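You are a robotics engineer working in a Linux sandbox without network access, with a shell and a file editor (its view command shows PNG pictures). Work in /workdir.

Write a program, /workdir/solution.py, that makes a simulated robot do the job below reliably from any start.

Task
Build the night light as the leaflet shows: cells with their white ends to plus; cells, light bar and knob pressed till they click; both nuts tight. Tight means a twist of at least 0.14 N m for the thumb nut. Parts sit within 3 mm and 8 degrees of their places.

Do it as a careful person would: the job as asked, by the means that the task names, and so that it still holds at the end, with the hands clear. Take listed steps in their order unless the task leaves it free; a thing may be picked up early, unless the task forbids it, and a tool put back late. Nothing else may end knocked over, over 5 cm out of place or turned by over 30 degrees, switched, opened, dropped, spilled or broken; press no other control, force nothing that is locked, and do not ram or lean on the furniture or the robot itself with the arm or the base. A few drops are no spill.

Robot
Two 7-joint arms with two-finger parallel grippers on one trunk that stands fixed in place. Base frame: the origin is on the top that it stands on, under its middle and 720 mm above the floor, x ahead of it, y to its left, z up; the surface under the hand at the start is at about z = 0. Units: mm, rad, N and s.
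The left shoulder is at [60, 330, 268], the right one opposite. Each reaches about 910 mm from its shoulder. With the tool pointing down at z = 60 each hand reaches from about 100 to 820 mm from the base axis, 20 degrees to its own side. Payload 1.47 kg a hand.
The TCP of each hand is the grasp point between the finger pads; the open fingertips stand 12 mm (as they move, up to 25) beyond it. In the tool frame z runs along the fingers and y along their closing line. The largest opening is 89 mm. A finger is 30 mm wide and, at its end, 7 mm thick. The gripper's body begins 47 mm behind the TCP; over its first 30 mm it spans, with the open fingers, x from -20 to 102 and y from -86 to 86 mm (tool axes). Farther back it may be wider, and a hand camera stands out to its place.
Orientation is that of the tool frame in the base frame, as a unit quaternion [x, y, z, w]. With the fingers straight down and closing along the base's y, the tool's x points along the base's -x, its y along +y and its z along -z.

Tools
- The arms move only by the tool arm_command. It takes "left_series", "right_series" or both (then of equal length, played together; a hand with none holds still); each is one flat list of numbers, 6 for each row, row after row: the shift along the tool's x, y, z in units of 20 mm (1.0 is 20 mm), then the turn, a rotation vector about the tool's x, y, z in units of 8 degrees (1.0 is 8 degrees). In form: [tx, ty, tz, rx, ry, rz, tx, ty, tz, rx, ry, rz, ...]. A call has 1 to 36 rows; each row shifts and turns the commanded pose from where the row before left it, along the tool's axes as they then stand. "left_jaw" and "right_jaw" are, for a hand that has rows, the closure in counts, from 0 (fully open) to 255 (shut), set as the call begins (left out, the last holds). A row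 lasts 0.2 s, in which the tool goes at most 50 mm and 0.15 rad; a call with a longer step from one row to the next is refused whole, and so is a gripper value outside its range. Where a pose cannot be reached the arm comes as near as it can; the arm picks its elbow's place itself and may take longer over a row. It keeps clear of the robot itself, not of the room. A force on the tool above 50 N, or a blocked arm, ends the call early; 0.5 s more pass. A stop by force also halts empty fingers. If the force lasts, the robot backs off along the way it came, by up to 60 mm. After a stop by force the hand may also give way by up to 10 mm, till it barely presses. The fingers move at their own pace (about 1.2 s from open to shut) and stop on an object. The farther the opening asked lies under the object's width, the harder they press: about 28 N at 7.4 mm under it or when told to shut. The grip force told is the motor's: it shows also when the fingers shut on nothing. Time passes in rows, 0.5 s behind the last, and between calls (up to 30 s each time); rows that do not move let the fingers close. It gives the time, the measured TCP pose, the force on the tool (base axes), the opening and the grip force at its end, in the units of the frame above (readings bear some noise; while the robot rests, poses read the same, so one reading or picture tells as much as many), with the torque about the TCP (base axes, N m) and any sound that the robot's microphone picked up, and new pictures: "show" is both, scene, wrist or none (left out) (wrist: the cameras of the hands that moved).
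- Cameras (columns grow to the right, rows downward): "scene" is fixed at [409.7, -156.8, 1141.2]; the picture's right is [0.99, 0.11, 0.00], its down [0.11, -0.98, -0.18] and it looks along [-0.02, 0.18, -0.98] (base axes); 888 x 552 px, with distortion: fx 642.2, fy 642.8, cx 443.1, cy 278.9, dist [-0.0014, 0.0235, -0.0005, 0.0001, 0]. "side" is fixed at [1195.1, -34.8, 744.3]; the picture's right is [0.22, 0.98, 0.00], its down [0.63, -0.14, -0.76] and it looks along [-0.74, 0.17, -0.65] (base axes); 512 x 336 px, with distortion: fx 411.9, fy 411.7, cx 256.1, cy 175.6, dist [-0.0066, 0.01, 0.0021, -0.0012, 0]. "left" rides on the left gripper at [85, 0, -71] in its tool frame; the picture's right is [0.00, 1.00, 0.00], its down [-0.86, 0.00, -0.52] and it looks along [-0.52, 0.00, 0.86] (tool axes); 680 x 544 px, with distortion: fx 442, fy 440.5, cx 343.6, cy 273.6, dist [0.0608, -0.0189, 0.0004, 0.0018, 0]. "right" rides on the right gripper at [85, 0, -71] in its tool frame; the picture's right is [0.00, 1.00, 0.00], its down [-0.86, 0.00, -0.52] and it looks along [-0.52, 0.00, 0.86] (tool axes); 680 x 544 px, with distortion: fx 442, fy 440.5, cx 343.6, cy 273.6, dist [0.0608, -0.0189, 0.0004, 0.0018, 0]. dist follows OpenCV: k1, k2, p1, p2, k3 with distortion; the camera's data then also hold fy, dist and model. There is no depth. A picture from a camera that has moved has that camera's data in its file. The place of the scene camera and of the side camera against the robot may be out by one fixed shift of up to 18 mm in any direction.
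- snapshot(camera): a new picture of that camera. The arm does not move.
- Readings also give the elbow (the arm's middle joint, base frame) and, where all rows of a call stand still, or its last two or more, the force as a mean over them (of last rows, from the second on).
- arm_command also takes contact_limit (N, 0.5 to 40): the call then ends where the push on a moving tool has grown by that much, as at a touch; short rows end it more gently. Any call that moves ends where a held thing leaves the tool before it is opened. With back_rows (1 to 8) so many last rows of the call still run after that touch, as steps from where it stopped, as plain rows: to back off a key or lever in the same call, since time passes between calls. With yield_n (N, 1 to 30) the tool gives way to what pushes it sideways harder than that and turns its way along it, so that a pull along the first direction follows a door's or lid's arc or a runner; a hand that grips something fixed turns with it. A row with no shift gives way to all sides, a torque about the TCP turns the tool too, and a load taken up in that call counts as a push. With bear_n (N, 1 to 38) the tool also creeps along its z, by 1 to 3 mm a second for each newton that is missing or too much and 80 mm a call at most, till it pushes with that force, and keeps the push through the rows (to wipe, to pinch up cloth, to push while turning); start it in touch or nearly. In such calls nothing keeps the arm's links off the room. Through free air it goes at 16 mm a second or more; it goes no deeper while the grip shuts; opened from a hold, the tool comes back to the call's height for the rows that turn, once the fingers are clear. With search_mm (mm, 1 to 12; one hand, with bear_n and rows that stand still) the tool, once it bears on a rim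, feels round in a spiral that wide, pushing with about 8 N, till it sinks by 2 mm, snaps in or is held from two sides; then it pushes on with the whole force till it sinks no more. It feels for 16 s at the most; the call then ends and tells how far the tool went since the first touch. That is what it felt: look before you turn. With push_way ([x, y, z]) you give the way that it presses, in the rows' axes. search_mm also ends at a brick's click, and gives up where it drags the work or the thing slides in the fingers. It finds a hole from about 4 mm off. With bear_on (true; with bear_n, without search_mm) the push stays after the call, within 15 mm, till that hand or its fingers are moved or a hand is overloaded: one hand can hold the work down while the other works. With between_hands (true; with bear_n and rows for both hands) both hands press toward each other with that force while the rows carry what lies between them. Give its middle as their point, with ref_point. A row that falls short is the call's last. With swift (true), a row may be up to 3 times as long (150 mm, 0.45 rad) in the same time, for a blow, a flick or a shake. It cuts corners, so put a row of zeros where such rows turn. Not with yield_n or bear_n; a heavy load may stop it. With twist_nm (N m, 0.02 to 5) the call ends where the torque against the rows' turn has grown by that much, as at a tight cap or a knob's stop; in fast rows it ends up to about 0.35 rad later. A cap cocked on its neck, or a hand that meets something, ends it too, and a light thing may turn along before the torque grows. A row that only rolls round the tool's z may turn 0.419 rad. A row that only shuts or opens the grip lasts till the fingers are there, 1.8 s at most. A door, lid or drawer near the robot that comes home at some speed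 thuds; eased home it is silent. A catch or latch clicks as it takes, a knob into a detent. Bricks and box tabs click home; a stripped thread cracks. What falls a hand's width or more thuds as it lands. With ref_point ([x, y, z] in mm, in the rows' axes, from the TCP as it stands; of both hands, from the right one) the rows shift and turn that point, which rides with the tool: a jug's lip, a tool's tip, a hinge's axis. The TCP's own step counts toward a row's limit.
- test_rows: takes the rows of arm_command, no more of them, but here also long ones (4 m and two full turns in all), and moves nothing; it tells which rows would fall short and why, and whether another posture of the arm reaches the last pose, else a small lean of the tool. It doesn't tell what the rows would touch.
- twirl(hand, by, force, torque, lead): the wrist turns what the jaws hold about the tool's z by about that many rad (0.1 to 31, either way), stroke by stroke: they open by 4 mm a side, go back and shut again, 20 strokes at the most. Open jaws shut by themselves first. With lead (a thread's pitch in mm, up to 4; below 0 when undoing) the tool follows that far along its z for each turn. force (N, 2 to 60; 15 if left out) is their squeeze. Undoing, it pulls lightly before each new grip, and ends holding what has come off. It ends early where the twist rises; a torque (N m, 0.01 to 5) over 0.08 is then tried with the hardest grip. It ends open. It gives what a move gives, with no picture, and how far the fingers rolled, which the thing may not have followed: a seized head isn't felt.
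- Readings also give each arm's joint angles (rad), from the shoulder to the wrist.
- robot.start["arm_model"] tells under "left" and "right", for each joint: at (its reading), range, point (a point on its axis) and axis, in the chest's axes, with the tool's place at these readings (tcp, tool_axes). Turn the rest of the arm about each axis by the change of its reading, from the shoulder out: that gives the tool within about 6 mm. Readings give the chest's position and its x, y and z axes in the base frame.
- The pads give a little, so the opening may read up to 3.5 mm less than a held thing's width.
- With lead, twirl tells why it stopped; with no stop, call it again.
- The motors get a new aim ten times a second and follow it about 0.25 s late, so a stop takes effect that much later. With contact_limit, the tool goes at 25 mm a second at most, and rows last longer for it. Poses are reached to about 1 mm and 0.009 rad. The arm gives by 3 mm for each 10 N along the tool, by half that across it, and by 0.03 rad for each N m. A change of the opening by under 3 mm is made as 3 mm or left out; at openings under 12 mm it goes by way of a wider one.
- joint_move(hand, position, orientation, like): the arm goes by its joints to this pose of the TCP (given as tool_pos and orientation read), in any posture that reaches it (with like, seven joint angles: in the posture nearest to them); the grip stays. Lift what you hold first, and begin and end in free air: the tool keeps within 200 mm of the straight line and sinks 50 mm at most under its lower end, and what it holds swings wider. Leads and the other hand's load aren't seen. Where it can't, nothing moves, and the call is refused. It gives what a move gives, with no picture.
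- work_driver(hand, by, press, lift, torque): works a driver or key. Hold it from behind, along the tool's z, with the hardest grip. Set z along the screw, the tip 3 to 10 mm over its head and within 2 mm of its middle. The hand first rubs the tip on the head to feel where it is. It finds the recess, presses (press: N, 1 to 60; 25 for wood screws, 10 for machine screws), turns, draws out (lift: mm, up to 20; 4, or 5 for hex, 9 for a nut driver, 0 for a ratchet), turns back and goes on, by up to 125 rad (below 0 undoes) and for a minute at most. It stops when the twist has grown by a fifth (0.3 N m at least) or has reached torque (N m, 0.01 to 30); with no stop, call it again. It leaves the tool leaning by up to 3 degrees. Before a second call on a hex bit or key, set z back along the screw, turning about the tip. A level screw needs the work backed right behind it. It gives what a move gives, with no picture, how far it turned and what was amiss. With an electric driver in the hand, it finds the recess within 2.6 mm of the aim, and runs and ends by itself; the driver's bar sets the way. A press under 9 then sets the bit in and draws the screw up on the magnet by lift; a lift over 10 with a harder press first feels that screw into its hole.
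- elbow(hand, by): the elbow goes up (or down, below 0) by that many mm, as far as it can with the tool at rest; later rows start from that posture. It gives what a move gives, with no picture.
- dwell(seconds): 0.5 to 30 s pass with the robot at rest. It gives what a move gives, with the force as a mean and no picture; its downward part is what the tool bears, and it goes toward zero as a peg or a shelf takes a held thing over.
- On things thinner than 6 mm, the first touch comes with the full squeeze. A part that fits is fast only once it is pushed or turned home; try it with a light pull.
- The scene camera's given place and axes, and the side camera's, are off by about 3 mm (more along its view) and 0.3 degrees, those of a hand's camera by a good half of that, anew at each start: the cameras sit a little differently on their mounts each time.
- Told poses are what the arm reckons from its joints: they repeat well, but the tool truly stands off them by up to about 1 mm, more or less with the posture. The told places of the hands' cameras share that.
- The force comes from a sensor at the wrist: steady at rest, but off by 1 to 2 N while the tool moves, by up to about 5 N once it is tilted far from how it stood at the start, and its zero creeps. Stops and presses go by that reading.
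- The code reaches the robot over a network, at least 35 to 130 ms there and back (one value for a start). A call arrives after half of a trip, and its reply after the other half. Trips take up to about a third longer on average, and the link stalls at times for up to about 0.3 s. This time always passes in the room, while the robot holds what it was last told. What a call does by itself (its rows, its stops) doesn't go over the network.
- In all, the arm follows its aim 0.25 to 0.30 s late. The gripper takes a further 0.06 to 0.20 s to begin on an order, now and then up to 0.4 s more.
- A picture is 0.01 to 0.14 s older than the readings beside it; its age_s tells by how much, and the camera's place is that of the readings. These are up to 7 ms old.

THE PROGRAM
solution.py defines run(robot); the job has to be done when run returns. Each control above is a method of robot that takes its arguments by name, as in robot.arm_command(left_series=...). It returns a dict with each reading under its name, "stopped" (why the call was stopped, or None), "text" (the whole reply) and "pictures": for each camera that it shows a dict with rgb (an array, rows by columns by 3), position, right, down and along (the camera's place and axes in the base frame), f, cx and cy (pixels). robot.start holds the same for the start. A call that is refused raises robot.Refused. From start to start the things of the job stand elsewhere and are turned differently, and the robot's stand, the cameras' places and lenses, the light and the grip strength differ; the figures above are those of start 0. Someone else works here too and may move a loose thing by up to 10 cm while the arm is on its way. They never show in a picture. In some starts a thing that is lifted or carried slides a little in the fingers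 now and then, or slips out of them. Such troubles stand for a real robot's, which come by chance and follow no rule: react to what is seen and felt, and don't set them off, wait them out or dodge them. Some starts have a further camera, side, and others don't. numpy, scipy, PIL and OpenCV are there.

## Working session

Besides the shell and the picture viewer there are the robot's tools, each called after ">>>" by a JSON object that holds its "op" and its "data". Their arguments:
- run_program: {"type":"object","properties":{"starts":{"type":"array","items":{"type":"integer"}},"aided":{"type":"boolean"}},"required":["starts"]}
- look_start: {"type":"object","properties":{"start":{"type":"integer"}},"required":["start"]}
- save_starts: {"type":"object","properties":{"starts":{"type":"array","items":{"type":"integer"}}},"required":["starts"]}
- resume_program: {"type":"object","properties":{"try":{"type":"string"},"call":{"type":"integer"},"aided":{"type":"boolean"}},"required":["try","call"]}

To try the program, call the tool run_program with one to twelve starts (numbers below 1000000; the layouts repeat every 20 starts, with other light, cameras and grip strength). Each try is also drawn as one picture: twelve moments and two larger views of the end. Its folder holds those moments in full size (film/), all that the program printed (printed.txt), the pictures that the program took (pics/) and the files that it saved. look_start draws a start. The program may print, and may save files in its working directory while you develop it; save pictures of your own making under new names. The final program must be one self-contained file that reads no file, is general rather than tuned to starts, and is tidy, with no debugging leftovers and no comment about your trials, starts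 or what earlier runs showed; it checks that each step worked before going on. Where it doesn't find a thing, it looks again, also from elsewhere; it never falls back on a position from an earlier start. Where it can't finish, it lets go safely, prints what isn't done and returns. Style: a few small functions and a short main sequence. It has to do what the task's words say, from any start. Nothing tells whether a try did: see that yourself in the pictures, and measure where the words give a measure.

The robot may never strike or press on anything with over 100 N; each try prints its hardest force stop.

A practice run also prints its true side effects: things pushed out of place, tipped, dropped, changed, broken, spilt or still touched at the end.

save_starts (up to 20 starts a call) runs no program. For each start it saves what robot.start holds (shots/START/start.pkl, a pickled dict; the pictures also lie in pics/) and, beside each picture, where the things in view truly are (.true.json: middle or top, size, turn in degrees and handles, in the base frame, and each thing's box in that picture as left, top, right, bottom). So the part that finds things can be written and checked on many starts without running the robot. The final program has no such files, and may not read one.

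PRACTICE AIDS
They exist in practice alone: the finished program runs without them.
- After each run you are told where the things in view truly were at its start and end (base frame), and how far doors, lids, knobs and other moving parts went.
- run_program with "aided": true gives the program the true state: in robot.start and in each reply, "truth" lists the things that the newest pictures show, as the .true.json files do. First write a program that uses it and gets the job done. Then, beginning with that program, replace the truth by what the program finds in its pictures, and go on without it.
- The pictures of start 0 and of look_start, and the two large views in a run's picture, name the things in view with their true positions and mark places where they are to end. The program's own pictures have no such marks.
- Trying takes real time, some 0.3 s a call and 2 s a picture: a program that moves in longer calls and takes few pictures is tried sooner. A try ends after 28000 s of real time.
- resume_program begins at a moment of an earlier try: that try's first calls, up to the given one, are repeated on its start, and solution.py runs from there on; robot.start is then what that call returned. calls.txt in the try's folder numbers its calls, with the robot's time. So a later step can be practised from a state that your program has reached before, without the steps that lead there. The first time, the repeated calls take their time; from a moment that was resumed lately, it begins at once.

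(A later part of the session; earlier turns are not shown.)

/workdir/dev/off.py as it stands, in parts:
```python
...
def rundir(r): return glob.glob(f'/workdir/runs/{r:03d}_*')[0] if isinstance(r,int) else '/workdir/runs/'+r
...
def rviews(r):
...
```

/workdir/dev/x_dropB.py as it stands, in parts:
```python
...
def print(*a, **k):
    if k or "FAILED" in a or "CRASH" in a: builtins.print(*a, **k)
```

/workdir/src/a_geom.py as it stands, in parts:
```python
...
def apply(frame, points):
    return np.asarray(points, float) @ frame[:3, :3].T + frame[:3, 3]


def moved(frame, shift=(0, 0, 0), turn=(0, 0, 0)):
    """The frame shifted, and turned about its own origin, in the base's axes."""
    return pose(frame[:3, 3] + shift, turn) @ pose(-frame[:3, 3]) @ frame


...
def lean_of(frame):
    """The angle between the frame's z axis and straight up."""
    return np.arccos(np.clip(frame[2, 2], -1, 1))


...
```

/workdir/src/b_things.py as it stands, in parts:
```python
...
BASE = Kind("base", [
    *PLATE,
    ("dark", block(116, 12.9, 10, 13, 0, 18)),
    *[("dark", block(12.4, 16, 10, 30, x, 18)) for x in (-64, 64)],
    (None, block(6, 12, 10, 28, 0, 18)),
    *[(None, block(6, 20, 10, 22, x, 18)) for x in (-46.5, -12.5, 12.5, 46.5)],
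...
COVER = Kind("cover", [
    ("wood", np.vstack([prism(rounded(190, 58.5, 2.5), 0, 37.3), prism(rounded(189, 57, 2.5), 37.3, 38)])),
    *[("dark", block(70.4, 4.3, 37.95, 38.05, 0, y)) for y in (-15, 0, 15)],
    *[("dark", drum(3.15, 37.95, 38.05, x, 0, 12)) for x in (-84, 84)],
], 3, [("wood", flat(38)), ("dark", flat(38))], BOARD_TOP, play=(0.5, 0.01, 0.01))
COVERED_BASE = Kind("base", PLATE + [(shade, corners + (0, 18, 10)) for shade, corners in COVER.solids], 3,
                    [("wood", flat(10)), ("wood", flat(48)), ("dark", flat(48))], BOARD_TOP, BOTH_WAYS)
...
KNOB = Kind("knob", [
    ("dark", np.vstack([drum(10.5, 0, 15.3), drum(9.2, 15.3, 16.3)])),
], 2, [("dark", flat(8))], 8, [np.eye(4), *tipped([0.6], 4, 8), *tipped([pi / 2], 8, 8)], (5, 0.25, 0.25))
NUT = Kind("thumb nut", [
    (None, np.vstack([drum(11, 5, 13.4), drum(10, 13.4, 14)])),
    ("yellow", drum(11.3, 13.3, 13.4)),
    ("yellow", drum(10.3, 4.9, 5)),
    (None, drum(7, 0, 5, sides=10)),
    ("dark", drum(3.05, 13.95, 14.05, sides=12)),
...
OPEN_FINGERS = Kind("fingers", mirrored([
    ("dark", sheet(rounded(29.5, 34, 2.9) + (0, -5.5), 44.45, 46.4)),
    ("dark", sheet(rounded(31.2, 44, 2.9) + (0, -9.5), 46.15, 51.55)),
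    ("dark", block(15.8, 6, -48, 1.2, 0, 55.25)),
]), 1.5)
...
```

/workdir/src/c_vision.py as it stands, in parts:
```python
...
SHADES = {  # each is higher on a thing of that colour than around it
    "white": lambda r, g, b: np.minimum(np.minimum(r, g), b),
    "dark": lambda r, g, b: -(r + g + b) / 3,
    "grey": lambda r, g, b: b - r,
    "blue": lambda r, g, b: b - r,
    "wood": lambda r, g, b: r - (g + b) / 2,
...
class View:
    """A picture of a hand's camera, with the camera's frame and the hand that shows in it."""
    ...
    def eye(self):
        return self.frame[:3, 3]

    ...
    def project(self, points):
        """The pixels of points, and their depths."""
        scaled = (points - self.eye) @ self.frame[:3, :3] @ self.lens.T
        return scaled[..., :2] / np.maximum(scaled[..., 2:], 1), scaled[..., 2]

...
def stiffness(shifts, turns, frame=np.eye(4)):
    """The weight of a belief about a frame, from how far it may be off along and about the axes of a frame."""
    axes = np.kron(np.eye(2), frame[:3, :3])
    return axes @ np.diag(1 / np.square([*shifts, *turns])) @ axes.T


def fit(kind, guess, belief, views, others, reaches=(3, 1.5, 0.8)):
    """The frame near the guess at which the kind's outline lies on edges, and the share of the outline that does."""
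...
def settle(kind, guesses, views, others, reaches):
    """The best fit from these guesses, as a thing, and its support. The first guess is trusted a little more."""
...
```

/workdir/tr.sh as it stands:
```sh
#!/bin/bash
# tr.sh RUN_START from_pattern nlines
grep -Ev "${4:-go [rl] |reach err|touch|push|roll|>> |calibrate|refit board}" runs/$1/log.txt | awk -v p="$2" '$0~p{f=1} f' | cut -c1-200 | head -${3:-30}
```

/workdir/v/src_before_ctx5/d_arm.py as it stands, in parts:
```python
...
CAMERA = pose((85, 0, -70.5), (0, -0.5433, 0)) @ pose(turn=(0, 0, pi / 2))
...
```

```bash
cd /workdir; cat dev/off.py; cat dev/r9.py dev/r8.py
```

```text
"""offline helpers: load the program's pieces and the saved pictures"""
import sys,json,glob,re,time,os
sys.path.insert(0,'/workdir')
exec(compile(''.join(open(f).read() for f in sorted(glob.glob('/workdir/src/*.py'))),'all','exec'),globals())
from mont import mont
CAM=np.eye(4); s_=0.517; c_=np.sqrt(1-s_**2)
CAM[:3,:3]=np.column_stack([(0,1,0),(-c_,0,-s_),(-s_,0,c_)]); CAM[:3,3]=(85,0,-70.5)
def rundir(r): return glob.glob(f'/workdir/runs/{r:03d}_*')[0] if isinstance(r,int) else '/workdir/runs/'+r
def pic(r,name):
    d=rundir(r); j=json.load(open(f'{d}/pics/{name}.json')); j['rgb']=cv2.imread(f'{d}/pics/{name}.png')[:,:,::-1].copy(); return j
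def mkview(r,name,gap=89,shift=(0,0,0)):
    j=pic(r,name); F=np.eye(4); F[:3,:3]=Rotation.from_matrix(np.column_stack([j['right'],j['down'],j['along']])).as_matrix(); F[:3,3]=j['position']
    tool=F@inv(CAM); v=View(j,moved(F,tool[:3,:3]@shift),[Thing(hand_kind(gap),tool)]); v.name=name; v.tool=tool; return v
def shots(s):
    tags=[l.split('[')[0][5:].strip() for l in open(f'/workdir/runs/008_start{s}/printed.txt') if l.startswith('SHOT')]
    p=sorted(f.split('/')[-1][:-4] for f in glob.glob(f'/workdir/runs/008_start{s}/pics/*.png') if not f.split('/')[-1].startswith('000'))
    return list(zip(tags,p))
def truths(s):
    out={}
    for f in glob.glob(f'/workdir/shots/{s%20}/pics/*.true.json')+glob.glob(f'/workdir/shots/{s%20+20}/pics/*.true.json'):
        for t in json.load(open(f))['things']: out[(t['name'],tuple(t['centre']))]=t
    return list(out.values())
def draw(v,things,sc=1.5,gain=1.0,only=None):
    im=cv2.undistort(v.rgb[:,:,::-1],v.lens,v.distortion); im=cv2.convertScaleAbs(cv2.resize(im,None,fx=sc,fy=sc,interpolation=cv2.INTER_CUBIC),alpha=gain)
    for t in (only or things):
        i,p,n=outline(v,t,[o for o in list(things)+list(v.hand) if o is not t])
        for q in (v.project(p)[0]+.5)*sc-.5: cv2.circle(im,(int(round(q[0]*8)),int(round(q[1]*8))),6,(255,0,255),-1,cv2.LINE_AA,3)
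    return im
def yawd(F): return np.degrees(np.arctan2(F[1,0],F[0,0]))
def tilt_of(F): return np.degrees(np.arccos(np.clip(F[2,2],-1,1)))
STARTS=(41,42,45,46,48,50,51,54,55,57)
def calib(r,names):
    vs=[View(pic(r,n),CAM.copy(),[]) for n in names]
    F,s=fit(OPEN_FINGERS,np.eye(4),stiffness((3,3,3),(1e-5,)*3),vs,[],(5,4,3,2,1,.6))
    return -F[:3,3],s
def load(s):
    r=f'008_start{s}'; sh=shots(s); cal={c:calib(r,[p for t,p in sh[:6] if c in p]) for c in ('left','right')}
    return [(t,mkview(r,p,shift=cal[p[4:]][0])) for t,p in sh],cal
import pickle
KINDS={k.name:k for k in (BOARD,LEAFLET,BASE,COVER,BAR,CELL,KNOB,NUT,*PANELS,TABLE,STAND,UNSEEN,BERTH)}
KINDS['base/c']=COVERED_BASE
def rviews(r):
    out=[]
    names=sorted((f.split('/')[-1][:-4] for f in glob.glob(rundir(r)+'/pics/*.png') if '/000_' not in f),key=lambda n:int(n.split('_')[0]))
    for d,name in zip(pickle.load(open(rundir(r)+'/views.pkl','rb')),names):
        hand=[Thing(hand_kind(round(d['gap'])),d['tool'])]+([Thing(KINDS[d['held'][0]],d['tool']@d['held'][1])] if d['held'] else [])
        v=View(pic(r,name),d['frame'],hand); v.d=d; v.call=d['call']; v.things=[Thing(COVERED_BASE if n=='base' and not any(m in ('cell','light bar') for m,_ in d['things']) else KINDS[n],F) for n,F in d['things'] if n in KINDS and n!='unseen']; out.append(v)
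    for v in out:
        w=[w for w in out if w.d['side']==v.d['side']]
        if len(w)>2 and w.index(v)<2: v.frame=v.d['tool']@inv(w[-1].d['tool'])@w[-1].frame
    return out
def sheet_of(ims,cols,name='v/a.png'):
    h=max(i.shape[0] for i in ims); w=max(i.shape[1] for i in ims); ims=[cv2.copyMakeBorder(i,0,h-i.shape[0],0,w-i.shape[1],0) for i in ims]
    ims+=[np.zeros_like(ims[0])]*(-len(ims)%cols); cv2.imwrite('/workdir/'+name,np.vstack([np.hstack(ims[i:i+cols]) for i in range(0,len(ims),cols)]))
def crop(v,t,things,r=None,size=420,gain=1.0):
    p,d=v.project(t.middle); r=(r or t.kind.radius*1.5)*v.focus/d; sc=size/(2*r)
    im=cv2.undistort(v.rgb[:,:,::-1],v.lens,v.distortion); M=np.array([[sc,0,-(p[0]-r)*sc],[0,sc,-(p[1]-r)*sc]])
    im=cv2.convertScaleAbs(cv2.warpAffine(im,M,(size,size),flags=cv2.INTER_CUBIC),alpha=gain)
    i,P,n=outline(v,t,[o for o in list(things)+list(v.hand) if o is not t])
    for q in (v.project(P)[0]-p+r)*sc: cv2.circle(im,(int(round(q[0]*8)),int(round(q[1]*8))),10,(255,0,255),-1,cv2.LINE_AA,3)
    return im
from off import *
# r9.py kind cols RUN:call ... : overlays round a kind, pose from the following view
name,cols=sys.argv[1],int(sys.argv[2]); ims=[]
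for a in sys.argv[3:]:
    r,calls=a.split(':'); vs=rviews(r)
    for c in map(int,calls.split(',')):
        i=int(np.argmin([abs(v.call-c) for v in vs])); v=vs[i]; T=vs[min(i+1,len(vs)-1)].things
        t=min([t for t in T+v.hand[1:] if name in t.kind.name],key=lambda t:norm(v.project(t.middle)[0]-(340,270)))
        ims.append(crop(v,t,T,t.kind.radius*1.4+15,1400//cols,1.1)); cv2.putText(ims[-1],f"{r[9:]}#{v.call}",(2,12),0,.45,(0,0,255))
sheet_of(ims,cols)
from off import *
# r8.py kind size gain RUN:call,call ... : plain crops round the TRUE place of a kind
name,size,gain=sys.argv[1],int(sys.argv[2]),float(sys.argv[3]); ims=[]
for a in sys.argv[4:]:
    r,calls=a.split(':'); vs=rviews(r); last=None
    for c in map(int,calls.split(',')):
        v=vs[int(np.argmin([abs(v.call-c) for v in vs]))]
        tr=[t for t in v.d['truth'] if name in t['name']]
        if not tr: continue
        t=min(tr,key=lambda t:norm(v.project(np.array(t['centre'],float))[0]-(340,270))); p,d=v.project(np.array(t['centre'],float))
        R=max(t['size'])*.9*v.focus/d; sc=size/(2*R); im=cv2.undistort(v.rgb[:,:,::-1],v.lens,v.distortion)
        im=cv2.convertScaleAbs(cv2.warpAffine(im,np.array([[sc,0,-(p[0]-R)*sc],[0,sc,-(p[1]-R)*sc]]),(size,size),flags=cv2.INTER_CUBIC),alpha=gain)
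        cv2.putText(im,f"{r[-2:]}#{v.call} t{t['tilt']}",(2,12),0,.45,(0,0,255)); ims.append(im)
sheet_of(ims,min(len(ims),1400//size))
```

```bash
cd /workdir; ./tr.sh 020_start150 "nut slipped" 34;  echo; ./tr.sh 020_start144 "DONE" 400 | grep -B6 -A3 TROUBLE | head -70
```

```text
#350 674s !!! TROUBLE the thumb nut slipped out of the fingers
#355 681s   refit knob n2 0.03 [376.3 30.5 15.4] yaw 121.7 lean 77.9 | d [-63.7 -47.5 -2.6] yaw -105 tilt 0
#355 681s   refit base n2 0.82 [471.0 19.9 38.4] yaw 44.2 lean 0.0 | d [-0.0 0.9 -0.6] yaw 44 tilt 0
#360 688s   refit base n2 0.87 [470.9 19.5 39.0] yaw 44.3 lean 0.0 | d [-0.1 0.5 0.0] yaw 44 tilt 0
#360 688s   refit knob n2 0.05 [375.9 30.3 15.3] yaw 120.7 lean 78.4 | d [-64.1 -47.7 -2.7] yaw -105 tilt 0
#360 688s   refit thumb nut n2 0.02 [360.4 22.2 28.2] yaw 47.7 lean 0.6 | d [-56.6 -26.8 8.2] yaw -46 tilt 52
#360 688s search thumb nut 0.18 [178.4 41.6 7.5] yaw 0.1 lean 0.0 | d [-220.6 68.6 -57.5] yaw 36 tilt 0
#371 709s search thumb nut 0.35 [614.4 184.6 21.8] yaw -43.9 lean 90.0 | d [197.4 135.6 1.8] yaw -46 tilt 52
#383 730s search thumb nut 0.39 [648.0 110.6 22.0] yaw -41.9 lean 89.9 | d [231.0 61.6 2.0] yaw -46 tilt 52
#389 744s   refit thumb nut n2 0.60 [647.7 110.0 20.8] yaw -44.8 lean 89.5 | d [230.7 61.0 0.8] yaw -46 tilt 52
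#393 759s   refit thumb nut n4 0.44 [647.6 109.7 20.2] yaw 133.8 lean 89.5 | d [230.6 60.7 0.2] yaw -46 tilt 52
#397 766s   refit thumb nut n2 0.41 [661.9 123.8 19.9] yaw -47.0 lean 89.9 | d [244.9 74.8 -0.1] yaw -46 tilt 52
#411 787s search thumb nut 0.47 [419.9 49.1 15.9] yaw -0.3 lean 5.5 | d [2.9 0.1 -4.1] yaw -46 tilt 52
#415 796s   refit base n2 0.79 [471.3 20.2 38.6] yaw 44.3 lean 0.0 | d [0.3 1.2 -0.4] yaw 44 tilt 0
#415 796s   refit knob n2 0.02 [374.9 33.5 15.5] yaw 120.4 lean 77.2 | d [-65.1 -44.5 -2.5] yaw -105 tilt 0
#415 796s   refit thumb nut n2 0.44 [418.2 46.7 19.7] yaw 179.2 lean 180.0 | d [1.2 -2.3 -0.3] yaw -46 tilt 52
#419 804s   refit thumb nut n2 0.33 [593.1 164.5 24.9] yaw -61.5 lean 103.9 | d [176.1 115.5 4.9] yaw -46 tilt 52
#424 811s   refit thumb nut n2 0.32 [585.2 -35.4 14.6] yaw -176.9 lean 180.0 | d [168.2 -84.4 -5.4] yaw -46 tilt 52
#424 811s !!! TROUBLE the thumb nut was not found
#428 816s   refit knob n2 0.05 [374.9 32.4 15.6] yaw 120.0 lean 77.0 | d [-65.1 -45.6 -2.4] yaw -105 tilt 0
#428 816s   refit base n2 0.80 [471.6 19.9 38.9] yaw 44.3 lean 0.0 | d [0.6 0.9 -0.1] yaw 44 tilt 0
#433 824s   refit thumb nut n2 0.27 [585.2 -37.6 21.3] yaw -9.2 lean 90.0 | d [168.2 -86.6 1.3] yaw -46 tilt 52
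#433 824s search thumb nut 0.28 [546.9 -88.7 25.8] yaw -44.2 lean 89.7 | d [147.9 -61.7 -39.2] yaw 36 tilt 0
#447 847s search thumb nut 0.31 [310.1 -134.6 21.1] yaw 42.9 lean 90.0 | d [-88.9 -107.6 -43.9] yaw 36 tilt 0
#459 868s search thumb nut 0.46 [648.8 109.7 20.1] yaw -46.0 lean 89.9 | d [231.8 60.7 0.1] yaw -46 tilt 52
#467 881s   refit thumb nut n2 0.34 [650.0 111.7 19.1] yaw -44.9 lean 89.8 | d [233.0 62.7 -0.9] yaw -46 tilt 52
#471 890s   refit thumb nut n2 0.55 [661.2 125.7 16.7] yaw -43.8 lean 90.0 | d [244.2 76.7 -3.3] yaw -46 tilt 52
#475 904s   refit thumb nut n4 0.29 [660.1 122.4 18.5] yaw -34.1 lean 90.0 | d [243.1 73.4 -1.5] yaw -46 tilt 52
#480 912s   refit thumb nut n2 0.22 [575.4 -35.6 22.5] yaw 166.0 lean 89.9 | d [158.4 -84.6 2.5] yaw -46 tilt 52
#496 937s search thumb nut 0.48 [416.5 48.0 19.2] yaw 7.7 lean 94.4 | d [-0.5 -1.0 -0.8] yaw -46 tilt 52
#500 944s   refit base n2 0.80 [470.8 20.0 38.3] yaw 44.2 lean 0.0 | d [-0.2 1.0 -0.7] yaw 44 tilt 0
#500 944s   refit knob n2 0.02 [374.3 32.7 15.6] yaw 120.7 lean 77.1 | d [-65.7 -45.3 -2.4] yaw -105 tilt 0
#500 944s   refit thumb nut n2 0.49 [417.7 53.3 21.5] yaw -151.4 lean 90.0 | d [0.7 4.3 1.5] yaw -46 tilt 52
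#504 951s   refit thumb nut n4 0.44 [418.3 49.0 23.9] yaw -75.0 lean 180.0 | d [1.3 -0.0 3.9] yaw -46 tilt 52

#102 194s   refit cell n2 0.78 [166.9 -295.4 7.2] yaw 137.0 lean 0.6 | d [-0.1 -0.4 0.2] yaw 137 tilt 164
#102 194s seat? cell inf miss [-237.9 -275.1 -23.3]
#102 194s plan cell direct inf 
#102 194s plan cell detour 5.9 left gap 62 grip [0.0 3.9 28.0] z [-0.00 0.25 -0.97] tool z [-0.27 -0.29 -0.92]
#102 194s plan cell detour 5.9 left gap 62 grip [0.0 3.9 28.0] z [-0.00 0.25 -0.97] tool z [-0.27 -0.29 -0.92]
#114 218s picked cell last look 0.76 [167.2 -295.0 7.1] yaw 136.7 lean 0.5 in tool [8.9 -0.0 19.7] gap 48.8 F [0.1 -0.1 0.2]
#116 221s !!! TROUBLE no clear way was found
#117 221s REFUSED joint_move it found no way there; nothing moved
#119 226s !!! TROUBLE the arm fell short
#122 230s released
#128 239s   refit light bar n2 0.69 [373.5 -147.7 18.4] yaw -57.3 lean 24.6 | d [0.5 1.3 0.4] yaw -57 tilt 24
#128 239s   refit base n2 0.71 [439.1 -12.3 38.5] yaw 44.9 lean 0.0 | d [0.1 0.7 -0.5] yaw 45 tilt 0
--
#137 251s   refit cell n2 0.83 [167.9 -299.1 6.6] yaw 136.7 lean 10.4 | d [-0.1 -0.1 -0.4] yaw 137 tilt 162
#137 251s seat? cell inf miss [-237.6 -278.7 -23.9]
#137 251s plan cell direct inf 
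#137 251s plan cell detour 7.1 left gap 62 grip [0.0 3.9 28.0] z [-0.00 0.25 -0.97] tool z [-0.26 -0.29 -0.92]
#137 251s plan cell detour 7.5 left gap 62 grip [0.0 3.9 28.0] z [-0.00 0.25 -0.97] tool z [-0.26 -0.29 -0.92]
#147 272s picked cell last look 0.74 [167.4 -299.2 6.7] yaw 136.6 lean 0.3 in tool [9.0 -0.0 19.4] gap 48.8 F [-0.3 0.1 0.0]
#149 274s !!! TROUBLE no clear way was found
#150 274s REFUSED joint_move it found no way there; nothing moved
#152 280s !!! TROUBLE the arm fell short
#155 284s released
#161 298s   refit light bar n2 0.67 [373.6 -147.2 18.9] yaw -57.2 lean 22.9 | d [0.6 1.8 0.9] yaw -57 tilt 24
#161 298s   refit base n2 0.69 [439.3 -12.1 38.6] yaw 44.9 lean 0.0 | d [0.3 0.9 -0.4] yaw 45 tilt 0
--
#166 309s   refit cell n2 0.78 [168.4 -302.7 6.6] yaw 135.5 lean 10.7 | d [0.4 0.3 -0.4] yaw 137 tilt 162
#166 309s seat? cell inf miss [-237.3 -282.5 -24.1]
#166 309s plan cell direct inf 
#166 309s plan cell detour 8.3 left gap 62 grip [0.0 3.9 28.0] z [-0.00 0.25 -0.97] tool z [-0.29 -0.27 -0.92]
#166 309s plan cell detour 8.0 left gap 62 grip [0.0 3.9 28.0] z [-0.00 0.25 -0.97] tool z [-0.29 -0.27 -0.92]
#175 325s picked cell last look 0.75 [168.1 -302.8 6.6] yaw 135.1 lean 1.1 in tool [9.2 0.0 19.3] gap 49.2 F [-0.3 0.4 2.6]
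#177 328s !!! TROUBLE no clear way was found
#178 328s REFUSED joint_move it found no way there; nothing moved
#180 333s !!! TROUBLE the arm fell short
#183 337s released
#189 347s   refit light bar n2 0.80 [373.4 -147.8 19.0] yaw -57.2 lean 22.2 | d [0.4 1.2 1.0] yaw -57 tilt 24
#189 347s   refit base n2 0.68 [439.0 -12.5 39.0] yaw 44.9 lean 0.0 | d [0.0 0.5 -0.0] yaw 45 tilt 0
--
#617 1173s   refit knob n2 0.69 [355.6 -55.5 22.4] yaw 41.6 lean 86.6 | d [109.6 -73.5 4.4] yaw 43 tilt 0
#621 1179s   refit knob n4 0.71 [353.3 -53.4 22.4] yaw -137.3 lean 86.6 | d [107.3 -71.4 4.4] yaw 43 tilt 0
#621 1179s seat? knob inf miss [-105.1 -18.8 -8.2]
#621 1179s plan knob direct inf 
#621 1179s plan knob detour inf 
#621 1179s plan knob detour inf 
#621 1179s !!! TROUBLE no grip was found for the knob
#625 1195s   refit knob n2 0.00 [353.5 -54.1 22.8] yaw -135.7 lean 83.9 | d [107.5 -72.1 4.8] yaw 43 tilt 0
#625 1195s   refit base n2 0.81 [437.5 -13.0 38.1] yaw 44.2 lean 0.0 | d [0.5 -0.0 -0.9] yaw 44 tilt 0
#629 1203s   refit base n2 0.80 [437.2 -13.0 38.3] yaw 44.0 lean 0.0 | d [0.2 -0.0 -0.7] yaw 44 tilt 0
#629 1203s   refit knob n2 0.57 [351.0 -51.8 22.1] yaw -137.1 lean 16.9 | d [105.0 -69.8 4.1] yaw 43 tilt 0
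#633 1213s   refit knob n4 0.56 [352.4 -53.5 20.8] yaw 39.2 lean 82.9 | d [106.4 -71.5 2.8] yaw 43 tilt 0
#633 1213s seat? knob inf miss [-105.7 -18.8 -9.7]
#633 1213s plan knob direct inf 
#633 1213s plan knob detour inf  (3 cpu)
#633 1213s plan knob detour inf  (3 cpu)
#633 1213s !!! TROUBLE no grip was found for the knob
#638 1228s   refit knob n2 0.69 [355.5 -57.0 21.5] yaw -135.8 lean 79.0 | d [109.5 -75.0 3.5] yaw 43 tilt 0
#638 1228s   refit base n2 0.75 [437.1 -13.2 38.8] yaw 44.2 lean 0.0 | d [0.1 -0.2 -0.2] yaw 44 tilt 0
#642 1238s   refit base n2 0.74 [439.3 -10.7 38.3] yaw 44.2 lean 0.0 | d [2.3 2.3 -0.7] yaw 44 tilt 0
#642 1238s   refit knob n2 0.57 [352.5 -56.9 22.3] yaw -136.3 lean 71.6 | d [106.5 -74.9 4.3] yaw 43 tilt 0
#646 1245s   refit knob n4 0.50 [352.3 -56.1 21.1] yaw -136.5 lean 72.0 | d [106.3 -74.1 3.1] yaw 43 tilt 0
#646 1245s seat? knob inf miss [-108.0 -23.7 -9.4]
#646 1245s plan knob direct inf 
#646 1245s plan knob detour inf  (3 cpu)
#646 1245s plan knob detour inf  (3 cpu)
#646 1245s !!! TROUBLE no grip was found for the knob
#651 1259s   refit knob n2 0.58 [356.5 -61.7 20.3] yaw -146.6 lean 83.9 | d [110.5 -79.7 2.3] yaw 43 tilt 0
#651 1259s   refit base n2 0.74 [437.3 -13.0 38.4] yaw 44.0 lean 0.0 | d [0.3 -0.0 -0.6] yaw 44 tilt 0
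#656 1267s   refit base n2 0.79 [437.2 -13.0 38.1] yaw 44.0 lean 0.0 | d [0.2 -0.0 -0.9] yaw 44 tilt 0
#656 1267s   refit knob n2 0.69 [355.6 -56.1 21.2] yaw -136.0 lean 84.0 | d [109.6 -74.1 3.2] yaw 43 tilt 0
```

```bash
cd /workdir/dev; python r9.py knob 5 020_start155:541,543,551,555,570,572,576 020_start144:617,621,629 && cp ../v/a.png ../v/b.png; python r8.py nut 280 1.1 020_start150:409,415,498,500,504
```

```text
(no output)
```

View /workdir/v/b.png

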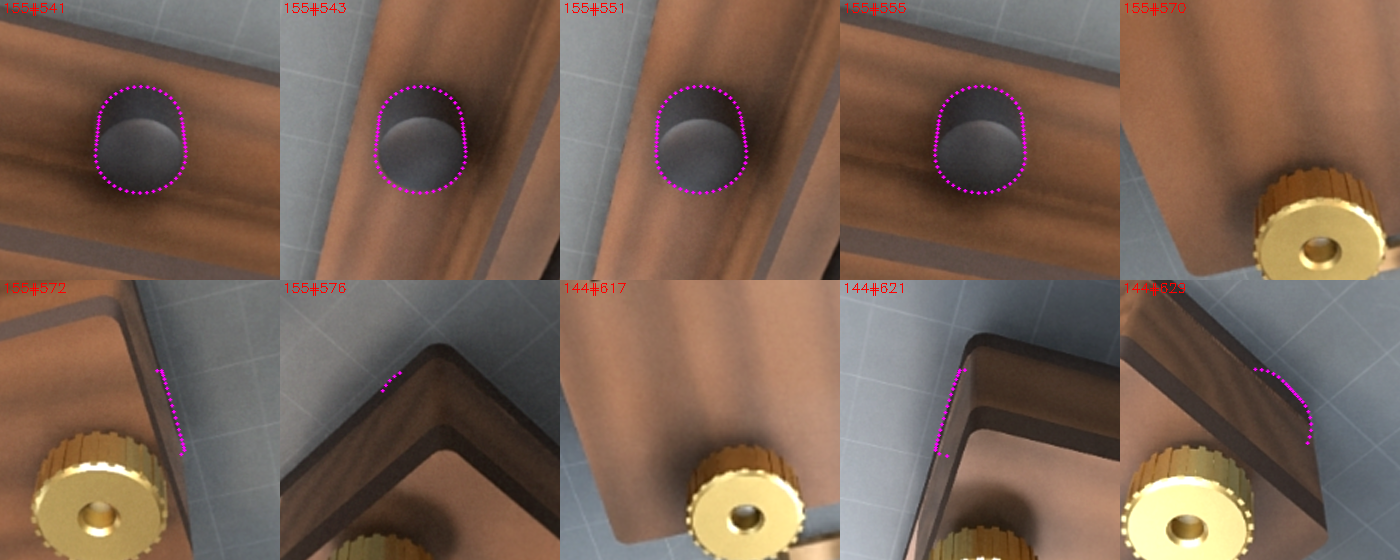

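View /workdir/v/a.png

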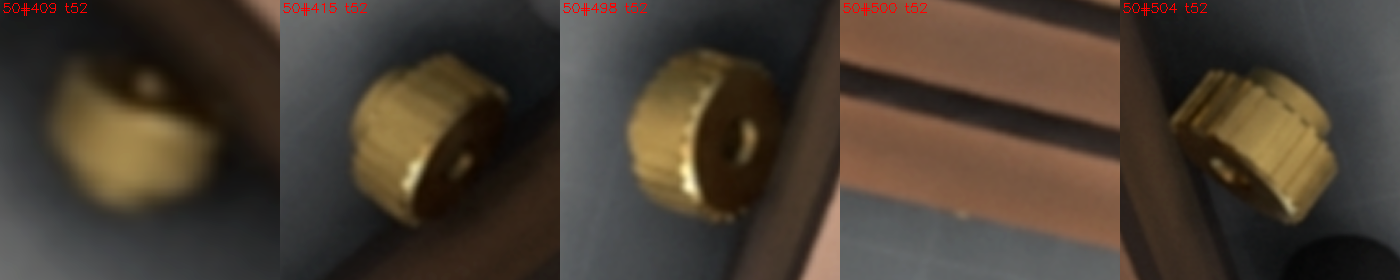

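```bash
cd /workdir; cat dev/fake.py | head -80; cat fk.sh; head -5 runs/020_start154/calls.txt | cut -c1-300; ls runs/020_start154
```

```text
"""kinematic dry run of the planner on true layouts"""
from off import *
import pickle
KN={'board':BOARD,'leaflet':LEAFLET,'light base':BASE,'cover':COVER,'bar':BAR,'cell':CELL,'knob':KNOB,'nut':NUT,**{k.name:k for k in PANELS}}
def true_things(s):
    out=[]
    for t in truths(s):
        k=[v for n,v in KN.items() if n in t['name']][0]; yaw=np.radians(t['yaw']); F=pose(turn=(0,0,yaw))
        if k is BAR and t['tilt']>20: F=F@pose(turn=(np.radians(t['tilt']),0,0))
        if k is KNOB and t['tilt']>20: F=F@pose(turn=(np.radians(t['tilt']),0,0))
        if not any(o.kind is k and norm(o.middle-t['centre'])<5 for o in out): out.append(Thing(k,moved(F,t['centre']-apply(F,k.middle))))
    return out
class Rb:
    def __init__(s,n): s.start=pickle.load(open(f'/workdir/shots/{n%20}/start.pkl','rb'))
def swing(a,q,g): a.joints=q; a.tool=a.aim=g; N[0]+=1
def move(a,g,*x,**k):
    q=a.solve(g,a.joints)
    if q is not None: a.joints=q
    a.tool=a.aim=g
N=[0]; Arm.swing=swing; Arm.move=move
def look(a):
    class V: frame=a.tool@CAMERA
    return V
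Arm.look=look; Arm.calibrate=lambda a,v:None
def bench_for(s):
    b=Bench(Rb(s))
    for a in b.arms: a.move(raised(a.tool,380-a.tool[2,3]))
    b.survey(); b.things.pop(); b.things+=true_things(s); b.base=(b.loose(BASE) or [None])[0]; b.board=(b.loose(BOARD) or [0])[0]; return b
if __name__=='__main__':
  for s in map(int,sys.argv[1:]):
    b=bench_for(s); out=[]; t0=time.time()
    if not b.base: continue
    b.look_at(b.base,b.look_at(b.base,[]))
    for kind,place in STEPS:
        try:
            anchor=b.base; th=max(b.loose(kind),key=lambda t:t.middle[2]); b.look_at(th,b.look_at(th,[]))
            if kind in (KNOB,NUT): th.frame=levelled(th.frame,kind.middle,2)
            for _ in range(2):
                plan,det=plan_grip(b,th,anchor.frame@pose(place)),plan_grip(b,th); direct=plan.cost<det.cost+5
                if not direct: plan=det
                if not plan.arm: raise Trouble('no grip')
                arm=plan.arm; T=th.frame@plan.take_turn@plan.grip
                arm.gap=plan.gap; b.travel(arm,T@pose((0,0,-45))); arm.gap=plan.width; arm.held=th; arm.grasp=inv(plan.grip); b.things.remove(th); arm.move(raised(T,50))
                out.append(f"{kind.name[:3]}{'' if direct else '>'}:{arm.side[0]}{plan.cost:.0f}"+(f"({plan.gap:.0f}/{plan.grip[0,3]:.0f}/{180-np.degrees(lean_of(T)):.0f})" if plan.cost>2.5 else ''))
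                if direct: break
                G=free_spot(b,arm); b.travel(arm,raised(G,35)); F=G@arm.grasp; out.append(f'[lean {np.degrees(lean_of(F)):.0f}]'); arm.held=None; arm.move(G@pose((0,0,-55)))
                th=Thing(kind,pose((*apply(F,kind.middle)[:2],10),(0,0,np.arctan2(F[1,0],F[0,0])))); b.things.append(th)
            G=anchor.frame@pose(place)@plan.put_turn@plan.grip
            b.travel(arm,raised(G,HANDLING[kind].entry+14)); arm.held=None; arm.move(raised(G,60))
        except Trouble as e: out.append(f'{kind.name[:3]}:**{e}**'); b.things.remove(th) if th in b.things else 0
        for a in b.arms: a.held=None
        th=Thing(kind,anchor.frame@pose(place)); b.things.append(th); b.build_in(th)
    print(s,' '.join(out),f'{time.time()-t0:.0f}s',N[0],flush=True); N[0]=0
cd /workdir; (OMP_NUM_THREADS=1 python dev/fake.py 1 2 3 4 5 6 7 8 9 10 > v/o1.txt 2>&1 &  OMP_NUM_THREADS=1 python dev/fake.py 11 12 13 14 15 16 17 18 19 > v/o2.txt 2>&1; wait); cat v/o1.txt v/o2.txt
1 2.0 s arm_command
2 3.0 s arm_command
3 7.5 s joint_move
calls.txt
film
film.png
log.txt
pics
printed.txt
solution.py
```

```bash
cd /workdir; awk -F'[# ]' '$2>=124 && $2<=162' runs/020_start155/log.txt | grep -v "refit" | cut -c1-170; echo; awk -F'[# ]' '$2>=100 && $2<=122' runs/020_start144/log.txt | grep -v "refit" | cut -c1-170; echo;  awk -F'[# ]' '$2>=596 && $2<=613' runs/020_start144/log.txt | grep "knob" | cut -c1-170; echo; grep -B12 -A12 TROUBLE runs/020_start141/log.txt | grep knob | cut -c1-170
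```

```text
#124 220s seat? light bar inf miss [-145.1 -294.0 -32.7]
#124 220s plan light bar direct inf 
#124 220s plan light bar detour 9.5 left gap 49 grip [46.8 -3.6 35.1] z [0.15 0.20 -0.97] tool z [0.02 0.23 -0.97]
#124 220s plan light bar detour 9.5 left gap 49 grip [46.8 -3.6 35.1] z [0.15 0.20 -0.97] tool z [0.02 0.23 -0.97]
#127 230s    go r [260 -470 420] q [0.6 -1.0 -0.5 2.0 -0.4 2.0 0.7] links 45
#131 238s    go l [242 -278 78] q [1.3 0.9 0.0 1.0 -0.1 1.4 0.6] links 33
#134 241s    reach err [0.3 -0.2 0.6] l [242.9 -270.8 50.3] gap 48.7 F [0.0 0.0 0.0] Mz 0.02
#135 243s    touch False l [242.8 -267.2 34.4] gap 48.7 F [-0.1 -0.4 -0.2] Mz 0.02
#138 249s !!! TROUBLE the light bar was not caught
#140 252s    go l [488 -14 189] q [0.7 0.3 -0.0 1.8 0.0 1.1 0.7] links 45
#143 257s    go l [439 -62 189] q [0.8 0.3 0.0 1.8 -0.0 1.1 -0.8] links 45
#145 262s    go l [297 -268 127] q [1.2 0.7 -0.0 1.4 0.0 1.1 2.2] links 45
#147 266s    go l [276 -291 131] q [1.3 0.6 -0.0 1.6 -0.3 0.8 0.9] links 45
#148 266s search light bar 0.77 [272.5 -312.7 7.7] yaw -36.6 lean 22.8 | d [0.5 0.3 0.7] yaw -37 tilt 22
#149 270s    go l [269 -307 131] q [1.3 0.6 0.0 1.6 -0.1 0.7 0.3] links 45
#151 273s    go l [298 -298 127] q [1.2 0.8 0.0 1.1 -0.0 1.2 1.7] links 45
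#152 274s seat? light bar inf miss [-153.5 -313.9 -32.4]
#152 274s plan light bar direct 12.4 left gap 43 grip [-27.4 6.4 29.3] z [-0.14 -0.39 -0.91] tool z [-0.12 0.08 -0.99]
#152 274s plan light bar detour 7.2 left gap 49 grip [47.2 -6.4 32.3] z [0.14 0.39 -0.91] tool z [-0.12 0.08 -0.99]
#152 274s plan light bar detour 7.1 left gap 49 grip [-47.2 6.4 32.3] z [-0.14 -0.39 -0.91] tool z [-0.12 0.08 -0.99]
#154 283s    go l [237 -292 77] q [1.2 0.9 0.0 1.2 0.1 1.2 0.7] links 45
#156 286s    reach err [0.2 0.4 0.9] l [233.8 -288.4 49.0] gap 48.7 F [0.0 0.0 0.0] Mz 0.02
#157 288s    touch False l [232.0 -287.7 31.4] gap 48.7 F [0.1 -0.1 0.1] Mz 0.01
#160 294s !!! TROUBLE the light bar was not caught
#162 297s    go l [481 12 189] q [0.6 0.2 0.0 1.9 0.0 1.0 1.2] links 45

#101 194s    go r [168 -213 129] q [1.0 -0.9 0.0 3.0 -0.2 1.3 -0.5] links 45
#102 194s seat? cell inf miss [-237.9 -275.1 -23.3]
#102 194s plan cell direct inf 
#102 194s plan cell detour 5.9 left gap 62 grip [0.0 3.9 28.0] z [-0.00 0.25 -0.97] tool z [-0.27 -0.29 -0.92]
#102 194s plan cell detour 5.9 left gap 62 grip [0.0 3.9 28.0] z [-0.00 0.25 -0.97] tool z [-0.27 -0.29 -0.92]
#105 203s    go r [260 -470 420] q [0.6 -1.0 -0.5 2.0 -0.4 2.0 0.7] links 45
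#108 210s    go l [179 -283 70] q [1.2 0.6 0.1 1.8 0.5 0.6 1.7] links 45
#112 214s    reach err [-0.3 -0.3 -0.7] l [170.9 -291.0 42.5] gap 62.1 F [0.0 0.0 0.0] Mz -0.02
#113 216s    touch False l [166.8 -295.2 28.5] gap 62.1 F [0.2 0.2 0.0] Mz -0.02
#114 218s picked cell last look 0.76 [167.2 -295.0 7.1] yaw 136.7 lean 0.5 in tool [8.9 -0.0 19.7] gap 48.8 F [0.1 -0.1 0.2]
#115 220s     >> left hand out of reach, approached as far as the arm can: row 5 (row 5: the arm would meet the robot's body; short by 4.0 mm and 0.0 rad)
#116 221s     >> left hand out of reach, approached as far as the arm can: row 1 (row 1: the arm would meet the robot's body; short by 10.0 mm and 0.0 rad)
#116 221s !!! TROUBLE no clear way was found
#117 221s REFUSED joint_move it found no way there; nothing moved
#118 225s    go l [167 -295 64] q [1.2 0.7 0.1 1.7 0.5 0.6 1.7] links 43
#119 226s !!! TROUBLE the arm fell short
#120 227s     >> stopped in row 3 (left hand): the force on the tool changed by as much as was asked; the commanded pose now lies on the row's line, as far along as the t
#120 227s    touch True l [168.1 -298.7 27.6] gap 48.8 F [0.6 0.9 1.4] Mz -0.06
#122 230s released

#611 1162s   refit knob n2 0.00 [168.8 -295.3 -0.8] yaw -135.1 lean 94.9 | d [-77.2 -313.3 -18.8] yaw 43 tilt 0
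#611 1162s search knob 0.64 [348.0 -51.4 22.3] yaw 0.1 lean 32.0 | d [102.0 -69.4 4.3] yaw 43 tilt 0

#582 1104s   refit knob n2 0.00 [481.1 130.0 18.5] yaw -0.1 lean 0.1 | d [-65.9 30.0 -13.5] yaw 75 tilt 0
#586 1110s   refit knob n2 0.00 [480.7 110.8 17.9] yaw 0.0 lean 0.0 | d [-66.3 10.8 -14.1] yaw 75 tilt 0
#590 1116s   refit knob n2 0.16 [538.6 96.1 29.6] yaw 152.3 lean 94.9 | d [-8.4 -3.9 -2.4] yaw 75 tilt 0
#590 1116s !!! TROUBLE the knob was not found
#594 1122s   refit knob n2 0.26 [538.4 95.0 29.1] yaw 5.3 lean 75.8 | d [-8.6 -5.0 -2.9] yaw 75 tilt 0
#598 1128s   refit knob n2 0.15 [538.6 96.2 28.8] yaw 166.4 lean 93.1 | d [-8.4 -3.8 -3.2] yaw 75 tilt 0
```

```bash
cd /workdir/dev; cat > n1.py <<'EOF'
from off import *
# knob: supports by shade, close views
SH={'mean':SHADES['dark'],'r':lambda r,g,b:-r,'max':lambda r,g,b:-np.maximum(np.maximum(r,g),b)}
rows=[]
for r in sorted(glob.glob('/workdir/runs/0[12][05]_*')):
    r=r.split('/')[-1]
    if not os.path.exists(rundir(r)+'/views.pkl'): continue
    vs=rviews(r); seen=set()
    for a,b in zip(vs[4:],vs[5:]):
        ts=[[t for t in v.d['truth'] or [] if 'knob' in t['name']] for v in (a,b)]
        if not all(ts) or a.d['held'] or b.d['held']: continue
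        c=np.array(ts[0][0]['centre'],float)
        if norm(c-ts[1][0]['centre'])>2 or max(norm(v.project(c)[0]-(340,270)) for v in (a,b))>60 or min(v.d['gap'] for v in (a,b))<85: continue
        key=(tuple(np.round(c/8)),)
        if key in seen: continue
        seen.add(key); O=[t for t in b.things if t.kind is not KNOB]; out=[]
        for n,f in SH.items():
            SHADES['dark']=f; a.shades={}; b.shades={}
            g=[moved(R,c-apply(R,KNOB.middle)) for R in (KNOB.rests if ts[0][0]['tilt']>10 else KNOB.rests[:1])]
            t,s=settle(KNOB,g,[a,b],O,(5,3,1.5,.8)); out.append(f"{n} {s:.2f} {np.round(t.middle-c,1)} l{np.degrees(lean_of(t.frame)):.0f}")
        print(r[9:],b.call,f"z{c[2]:.0f} t{ts[0][0]['tilt']}",' | '.join(out))
EOF
python n1.py
```

```text
59 781 z31 t0 mean 0.64 [ 0.  0. -2.] l2 | r 0.80 [ 0.   0.1 -2. ] l2 | max 0.80 [ 0.   0.1 -1.9] l2
61 624 z31 t0 mean 0.53 [ 0.4  0.3 -0.9] l4 | r 0.71 [ 0.6  0.2 -0.7] l4 | max 0.71 [ 0.6  0.2 -0.7] l4
75 796 z31 t0 mean 0.58 [ 0.7  0.3 -1.6] l3 | r 0.77 [ 0.8  0.3 -1.5] l3 | max 0.76 [ 0.8  0.3 -1.3] l3
141 468 z18 t0 mean 0.88 [-0.6 -0.3 -1.4] l0 | r 0.89 [-0.6 -0.3 -1.4] l0 | max 0.89 [-0.6 -0.3 -1.4] l1
141 491 z32 t0 mean 0.38 [-0.4 -0.6 -1.7] l2 | r 0.65 [-0.3 -0.6 -1.5] l1 | max 0.65 [-0.3 -0.6 -1.5] l2
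142 525 z12 t31 mean 0.78 [-0.9  0.2 -1. ] l34 | r 0.79 [-0.9  0.2 -1.1] l33 | max 0.79 [-0.9  0.2 -1. ] l33
142 558 z32 t0 mean 0.71 [ 0.  -0.2 -1.1] l2 | r 0.76 [ 0.  -0.2 -1.1] l1 | max 0.76 [ 0.  -0.3 -1.1] l2
144 686 z18 t0 mean 0.87 [ 0.5 -0.6 -1.4] l1 | r 0.86 [ 0.5 -0.6 -1.4] l1 | max 0.87 [ 0.5 -0.6 -1.4] l1
144 712 z32 t0 mean 0.69 [ 0.2 -0.7 -1.4] l3 | r 0.79 [ 0.2 -0.7 -1.5] l3 | max 0.79 [ 0.2 -0.7 -1.5] l3
145 508 z11 t90 mean 0.75 [ 0.7  0.3 -0.3] l88 | r 0.76 [ 0.7  0.3 -0.3] l89 | max 0.76 [ 0.7  0.3 -0.3] l89
145 537 z18 t0 mean 0.83 [ 0.8  0.9 -0.3] l0 | r 0.81 [ 0.9  0.9 -0.3] l0 | max 0.84 [ 0.8  0.9 -0.3] l0
145 564 z32 t0 mean 0.43 [ 0.7  0.1 -0.6] l4 | r 0.72 [ 0.7  0.5 -0.2] l2 | max 0.71 [ 0.7  0.5 -0.1] l2
147 518 z18 t0 mean 0.88 [ 0.3  0.4 -0.6] l1 | r 0.88 [ 0.3  0.4 -0.6] l1 | max 0.88 [ 0.3  0.4 -0.6] l1
147 541 z32 t0 mean 0.53 [ 1.  -0.2 -0.7] l3 | r 0.77 [ 1.   0.1 -0.5] l2 | max 0.76 [ 1.   0.1 -0.4] l2
148 491 z11 t90 mean 0.76 [-0.1 -0.1 -1. ] l90 | r 0.78 [-0.1 -0.1 -1. ] l91 | max 0.78 [-0.1 -0.1 -1. ] l91
148 520 z18 t180 mean 0.80 [0.3 0.1 1.6] l2 | r 0.79 [0.3 0.1 1.6] l2 | max 0.80 [0.3 0.1 1.6] l2
148 552 z18 t180 mean 0.75 [0.4 0.3 1.8] l3 | r 0.73 [0.4 0.3 1.8] l3 | max 0.75 [0.4 0.3 1.8] l3
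148 585 z21 t90 mean 0.86 [-0.3 -0.2 -0.6] l89 | r 0.86 [-0.3 -0.2 -0.6] l89 | max 0.86 [-0.3 -0.2 -0.6] l89
148 609 z21 t90 mean 0.85 [-0.2 -0.3 -0.5] l90 | r 0.85 [-0.2 -0.3 -0.5] l91 | max 0.85 [-0.2 -0.3 -0.5] l91
148 632 z18 t0 mean 0.89 [ 0.3  0.  -1.2] l1 | r 0.89 [ 0.3  0.  -1.2] l1 | max 0.90 [ 0.3  0.  -1.2] l2
148 662 z32 t0 mean 0.53 [-0.2 -0.2 -1. ] l2 | r 0.75 [-0.2 -0.2 -0.9] l2 | max 0.75 [-0.2 -0.2 -0.9] l2
151 478 z8 t0 mean 0.75 [ 0.4  0.5 -1. ] l1 | r 0.76 [ 0.4  0.5 -1. ] l1 | max 0.76 [ 0.4  0.5 -1. ] l1
151 501 z32 t0 mean 0.41 [-0.1  0.2 -0.4] l3 | r 0.62 [-0.   0.2 -0.5] l2 | max 0.63 [-0.   0.2 -0.5] l2
155 493 z13 t34 mean 0.69 [ 0.6  0.1 -1.1] l27 | r 0.71 [ 0.6  0.1 -1.1] l27 | max 0.71 [ 0.6  0.1 -1.1] l27
155 517 z18 t0 mean 0.82 [ 0.7 -0.4 -1.1] l1 | r 0.82 [ 0.7 -0.4 -1.1] l1 | max 0.83 [ 0.7 -0.4 -1.1] l1
155 543 z32 t0 mean 0.37 [ 0.7 -0.2 -1.3] l1 | r 0.62 [ 0.7 -0.2 -1.3] l2 | max 0.62 [ 0.7 -0.2 -1.2] l2
159 486 z18 t0 mean 0.82 [ 0.4  0.4 -1.7] l3 | r 0.79 [ 0.4  0.4 -1.6] l3 | max 0.82 [ 0.5  0.4 -1.7] l3
159 519 z32 t0 mean 0.55 [-0.4  0.3 -0.9] l1 | r 0.73 [-0.4  0.3 -0.8] l2 | max 0.73 [-0.4  0.3 -0.8] l2
```

```bash
cd /workdir/dev; cat > n2.py <<'EOF'
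from off import *
SH={'mean':SHADES['dark'],'max':lambda r,g,b:-np.maximum(np.maximum(r,g),b)}
res={}
for r in sorted(glob.glob('/workdir/runs/020_*')):
    r=r.split('/')[-1]
    if not os.path.exists(rundir(r)+'/views.pkl'): continue
    vs=rviews(r)
    cal=[]
    for n,f in SH.items():
        SHADES['dark']=f
        for v in vs: v.shades={}
        w=[View(dict(rgb=v.rgb,f=v.focus,fy=v.lens[1,1],cx=v.lens[0,2],cy=v.lens[1,2],dist=v.distortion),CAMERA,[]) for v in vs[:2]]
        F,s=fit(OPEN_FINGERS,np.eye(4),stiffness((3,3,3),(1e-5,)*3),w,[],(5,4,3,2,1,.6)); cal.append(np.r_[F[:3,3],s])
    res.setdefault('cal',[]).append(np.r_[cal[1][:3]-cal[0][:3],cal[0][3],cal[1][3]])
    for a,b,c in list(zip(vs[4:],vs[5:],vs[6:]))[::3]:
        for t in c.things:
            if t.kind in (BASE,COVER,COVERED_BASE,NUT) and max(norm(v.project(t.middle)[0]-(340,270)) for v in (a,b))<(220 if t.kind is not NUT else 60):
                O=[o for o in c.things if o is not t]; out=[]
                for n,f in SH.items():
                    SHADES['dark']=f; a.shades={}; b.shades={}
                    u,s=settle(t.kind,[t.frame],[a,b],O,(3,1.5,.8)); out.append(np.r_[u.middle,s])
                res.setdefault(t.kind.name+('c' if t.kind is COVERED_BASE else ''),[]).append(np.r_[out[1][:3]-out[0][:3],out[0][3],out[1][3]])
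for k,v in res.items():
    v=np.array(v); print(k,len(v),'mean',v.mean(0).round(2),'sd',v.std(0).round(2),'max',abs(v[:,:3]).max(0).round(2))
EOF
python n2.py; cd ..; ./tr.sh 020_start148 "DONE thumb" 200 | grep -i "knob" | cut -c1-150 | head -24
```

```text
cal 11 mean [ 0.    0.   -0.    0.81  0.84] sd [0.   0.   0.01 0.12 0.12] max [0.01 0.01 0.02]
base 85 mean [ 0.01  0.01 -0.    0.72  0.73] sd [0.12 0.12 0.01 0.08 0.08] max [1.07 1.09 0.05]
cover 24 mean [-0.   -0.    0.    0.71  0.71] sd [0.   0.   0.   0.28 0.28] max [0.01 0.01 0.01]
thumb nut 44 mean [-0.02 -0.    0.    0.52  0.52] sd [0.07 0.08 0.11 0.12 0.12] max [0.34 0.36 0.58]
basec 81 mean [ 0.   -0.01  0.    0.73  0.73] sd [0.05 0.04 0.01 0.15 0.15] max [0.44 0.31 0.03]
#491 945s   refit knob n2 0.70 [316.6 192.9 9.7] yaw 179.9 lean 87.3 | d [0.6 -0.1 -1.3] yaw -91 tilt 90
#495 951s   refit knob n4 0.66 [316.9 193.1 9.9] yaw 0.5 lean 85.8 | d [0.9 0.1 -1.1] yaw -91 tilt 90
#495 951s seat? knob inf miss [-230.3 89.2 -21.0]
#495 951s plan knob direct inf 
#495 951s plan knob detour 2.2 left gap 34 grip [-22.7 0.0 8.3] z [0.93 -0.00 -0.36] tool z [-0.29 -0.01 -0.96]
#495 951s plan knob detour 2.2 left gap 34 grip [-22.7 0.0 8.3] z [0.93 -0.00 -0.36] tool z [-0.29 -0.01 -0.96]
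#504 966s picked knob last look 0.82 [317.1 193.1 10.0] yaw -179.5 lean 85.8 in tool [7.4 0.0 21.6] gap 22.0 F [0.0 -0.2 0.0]
#520 994s   refit knob n2 0.79 [399.2 23.1 18.6] yaw -151.0 lean 177.4 | d [0.2 0.1 0.6] yaw -85 tilt 180
#524 1000s   refit knob n4 0.77 [399.1 23.3 18.3] yaw -13.8 lean 178.3 | d [0.1 0.3 0.3] yaw -85 tilt 180
#524 1000s seat? knob inf miss [-148.1 -80.6 -12.6]
#524 1000s plan knob direct inf 
#524 1000s plan knob detour 26.7 left gap 34 grip [0.4 -0.0 -14.7] z [0.33 0.00 0.94] tool z [0.28 0.13 -0.95]
#524 1000s plan knob detour 26.7 left gap 34 grip [0.4 -0.0 -14.7] z [0.33 0.00 0.94] tool z [0.28 0.13 -0.95]
#531 1018s picked knob last look 0.81 [399.2 23.3 18.3] yaw 25.3 lean 178.3 in tool [8.3 0.0 22.0] gap 20.9 F [0.0 0.0 0.0]
#552 1049s   refit knob n2 0.10 [424.7 -17.9 19.1] yaw -169.2 lean 104.1 | d [-5.3 19.1 1.1] yaw 7 tilt 180
#552 1049s search knob 0.75 [430.4 -36.7 19.9] yaw 6.5 lean 2.2 | d [0.4 0.3 1.9] yaw 7 tilt 180
#556 1056s   refit knob n2 0.78 [430.3 -37.0 18.2] yaw -169.7 lean 178.8 | d [0.3 -0.0 0.2] yaw 7 tilt 180
#560 1062s   refit knob n4 0.80 [430.2 -36.9 18.2] yaw -34.8 lean 178.3 | d [0.2 0.1 0.2] yaw 7 tilt 180
#560 1062s seat? knob inf miss [-117.0 -140.9 -12.6]
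#560 1062s plan knob direct inf 
#560 1062s plan knob detour 26.8 left gap 34 grip [-4.1 -0.0 -14.4] z [0.52 0.00 0.86] tool z [0.41 -0.27 -0.87] (3 cpu)
#560 1062s plan knob detour 26.8 left gap 34 grip [-4.1 -0.0 -14.4] z [0.52 0.00 0.86] tool z [0.41 -0.27 -0.87] (3 cpu)
#567 1080s picked knob last look 0.79 [429.8 -36.9 18.2] yaw -33.5 lean 178.3 in tool [8.1 0.0 21.6] gap 21.3 F [0.2 0.0 0.4]
#585 1110s   refit knob n2 0.87 [423.7 -27.2 20.4] yaw -113.9 lean 89.1 | d [-0.3 -0.2 -0.6] yaw -23 tilt 90
```

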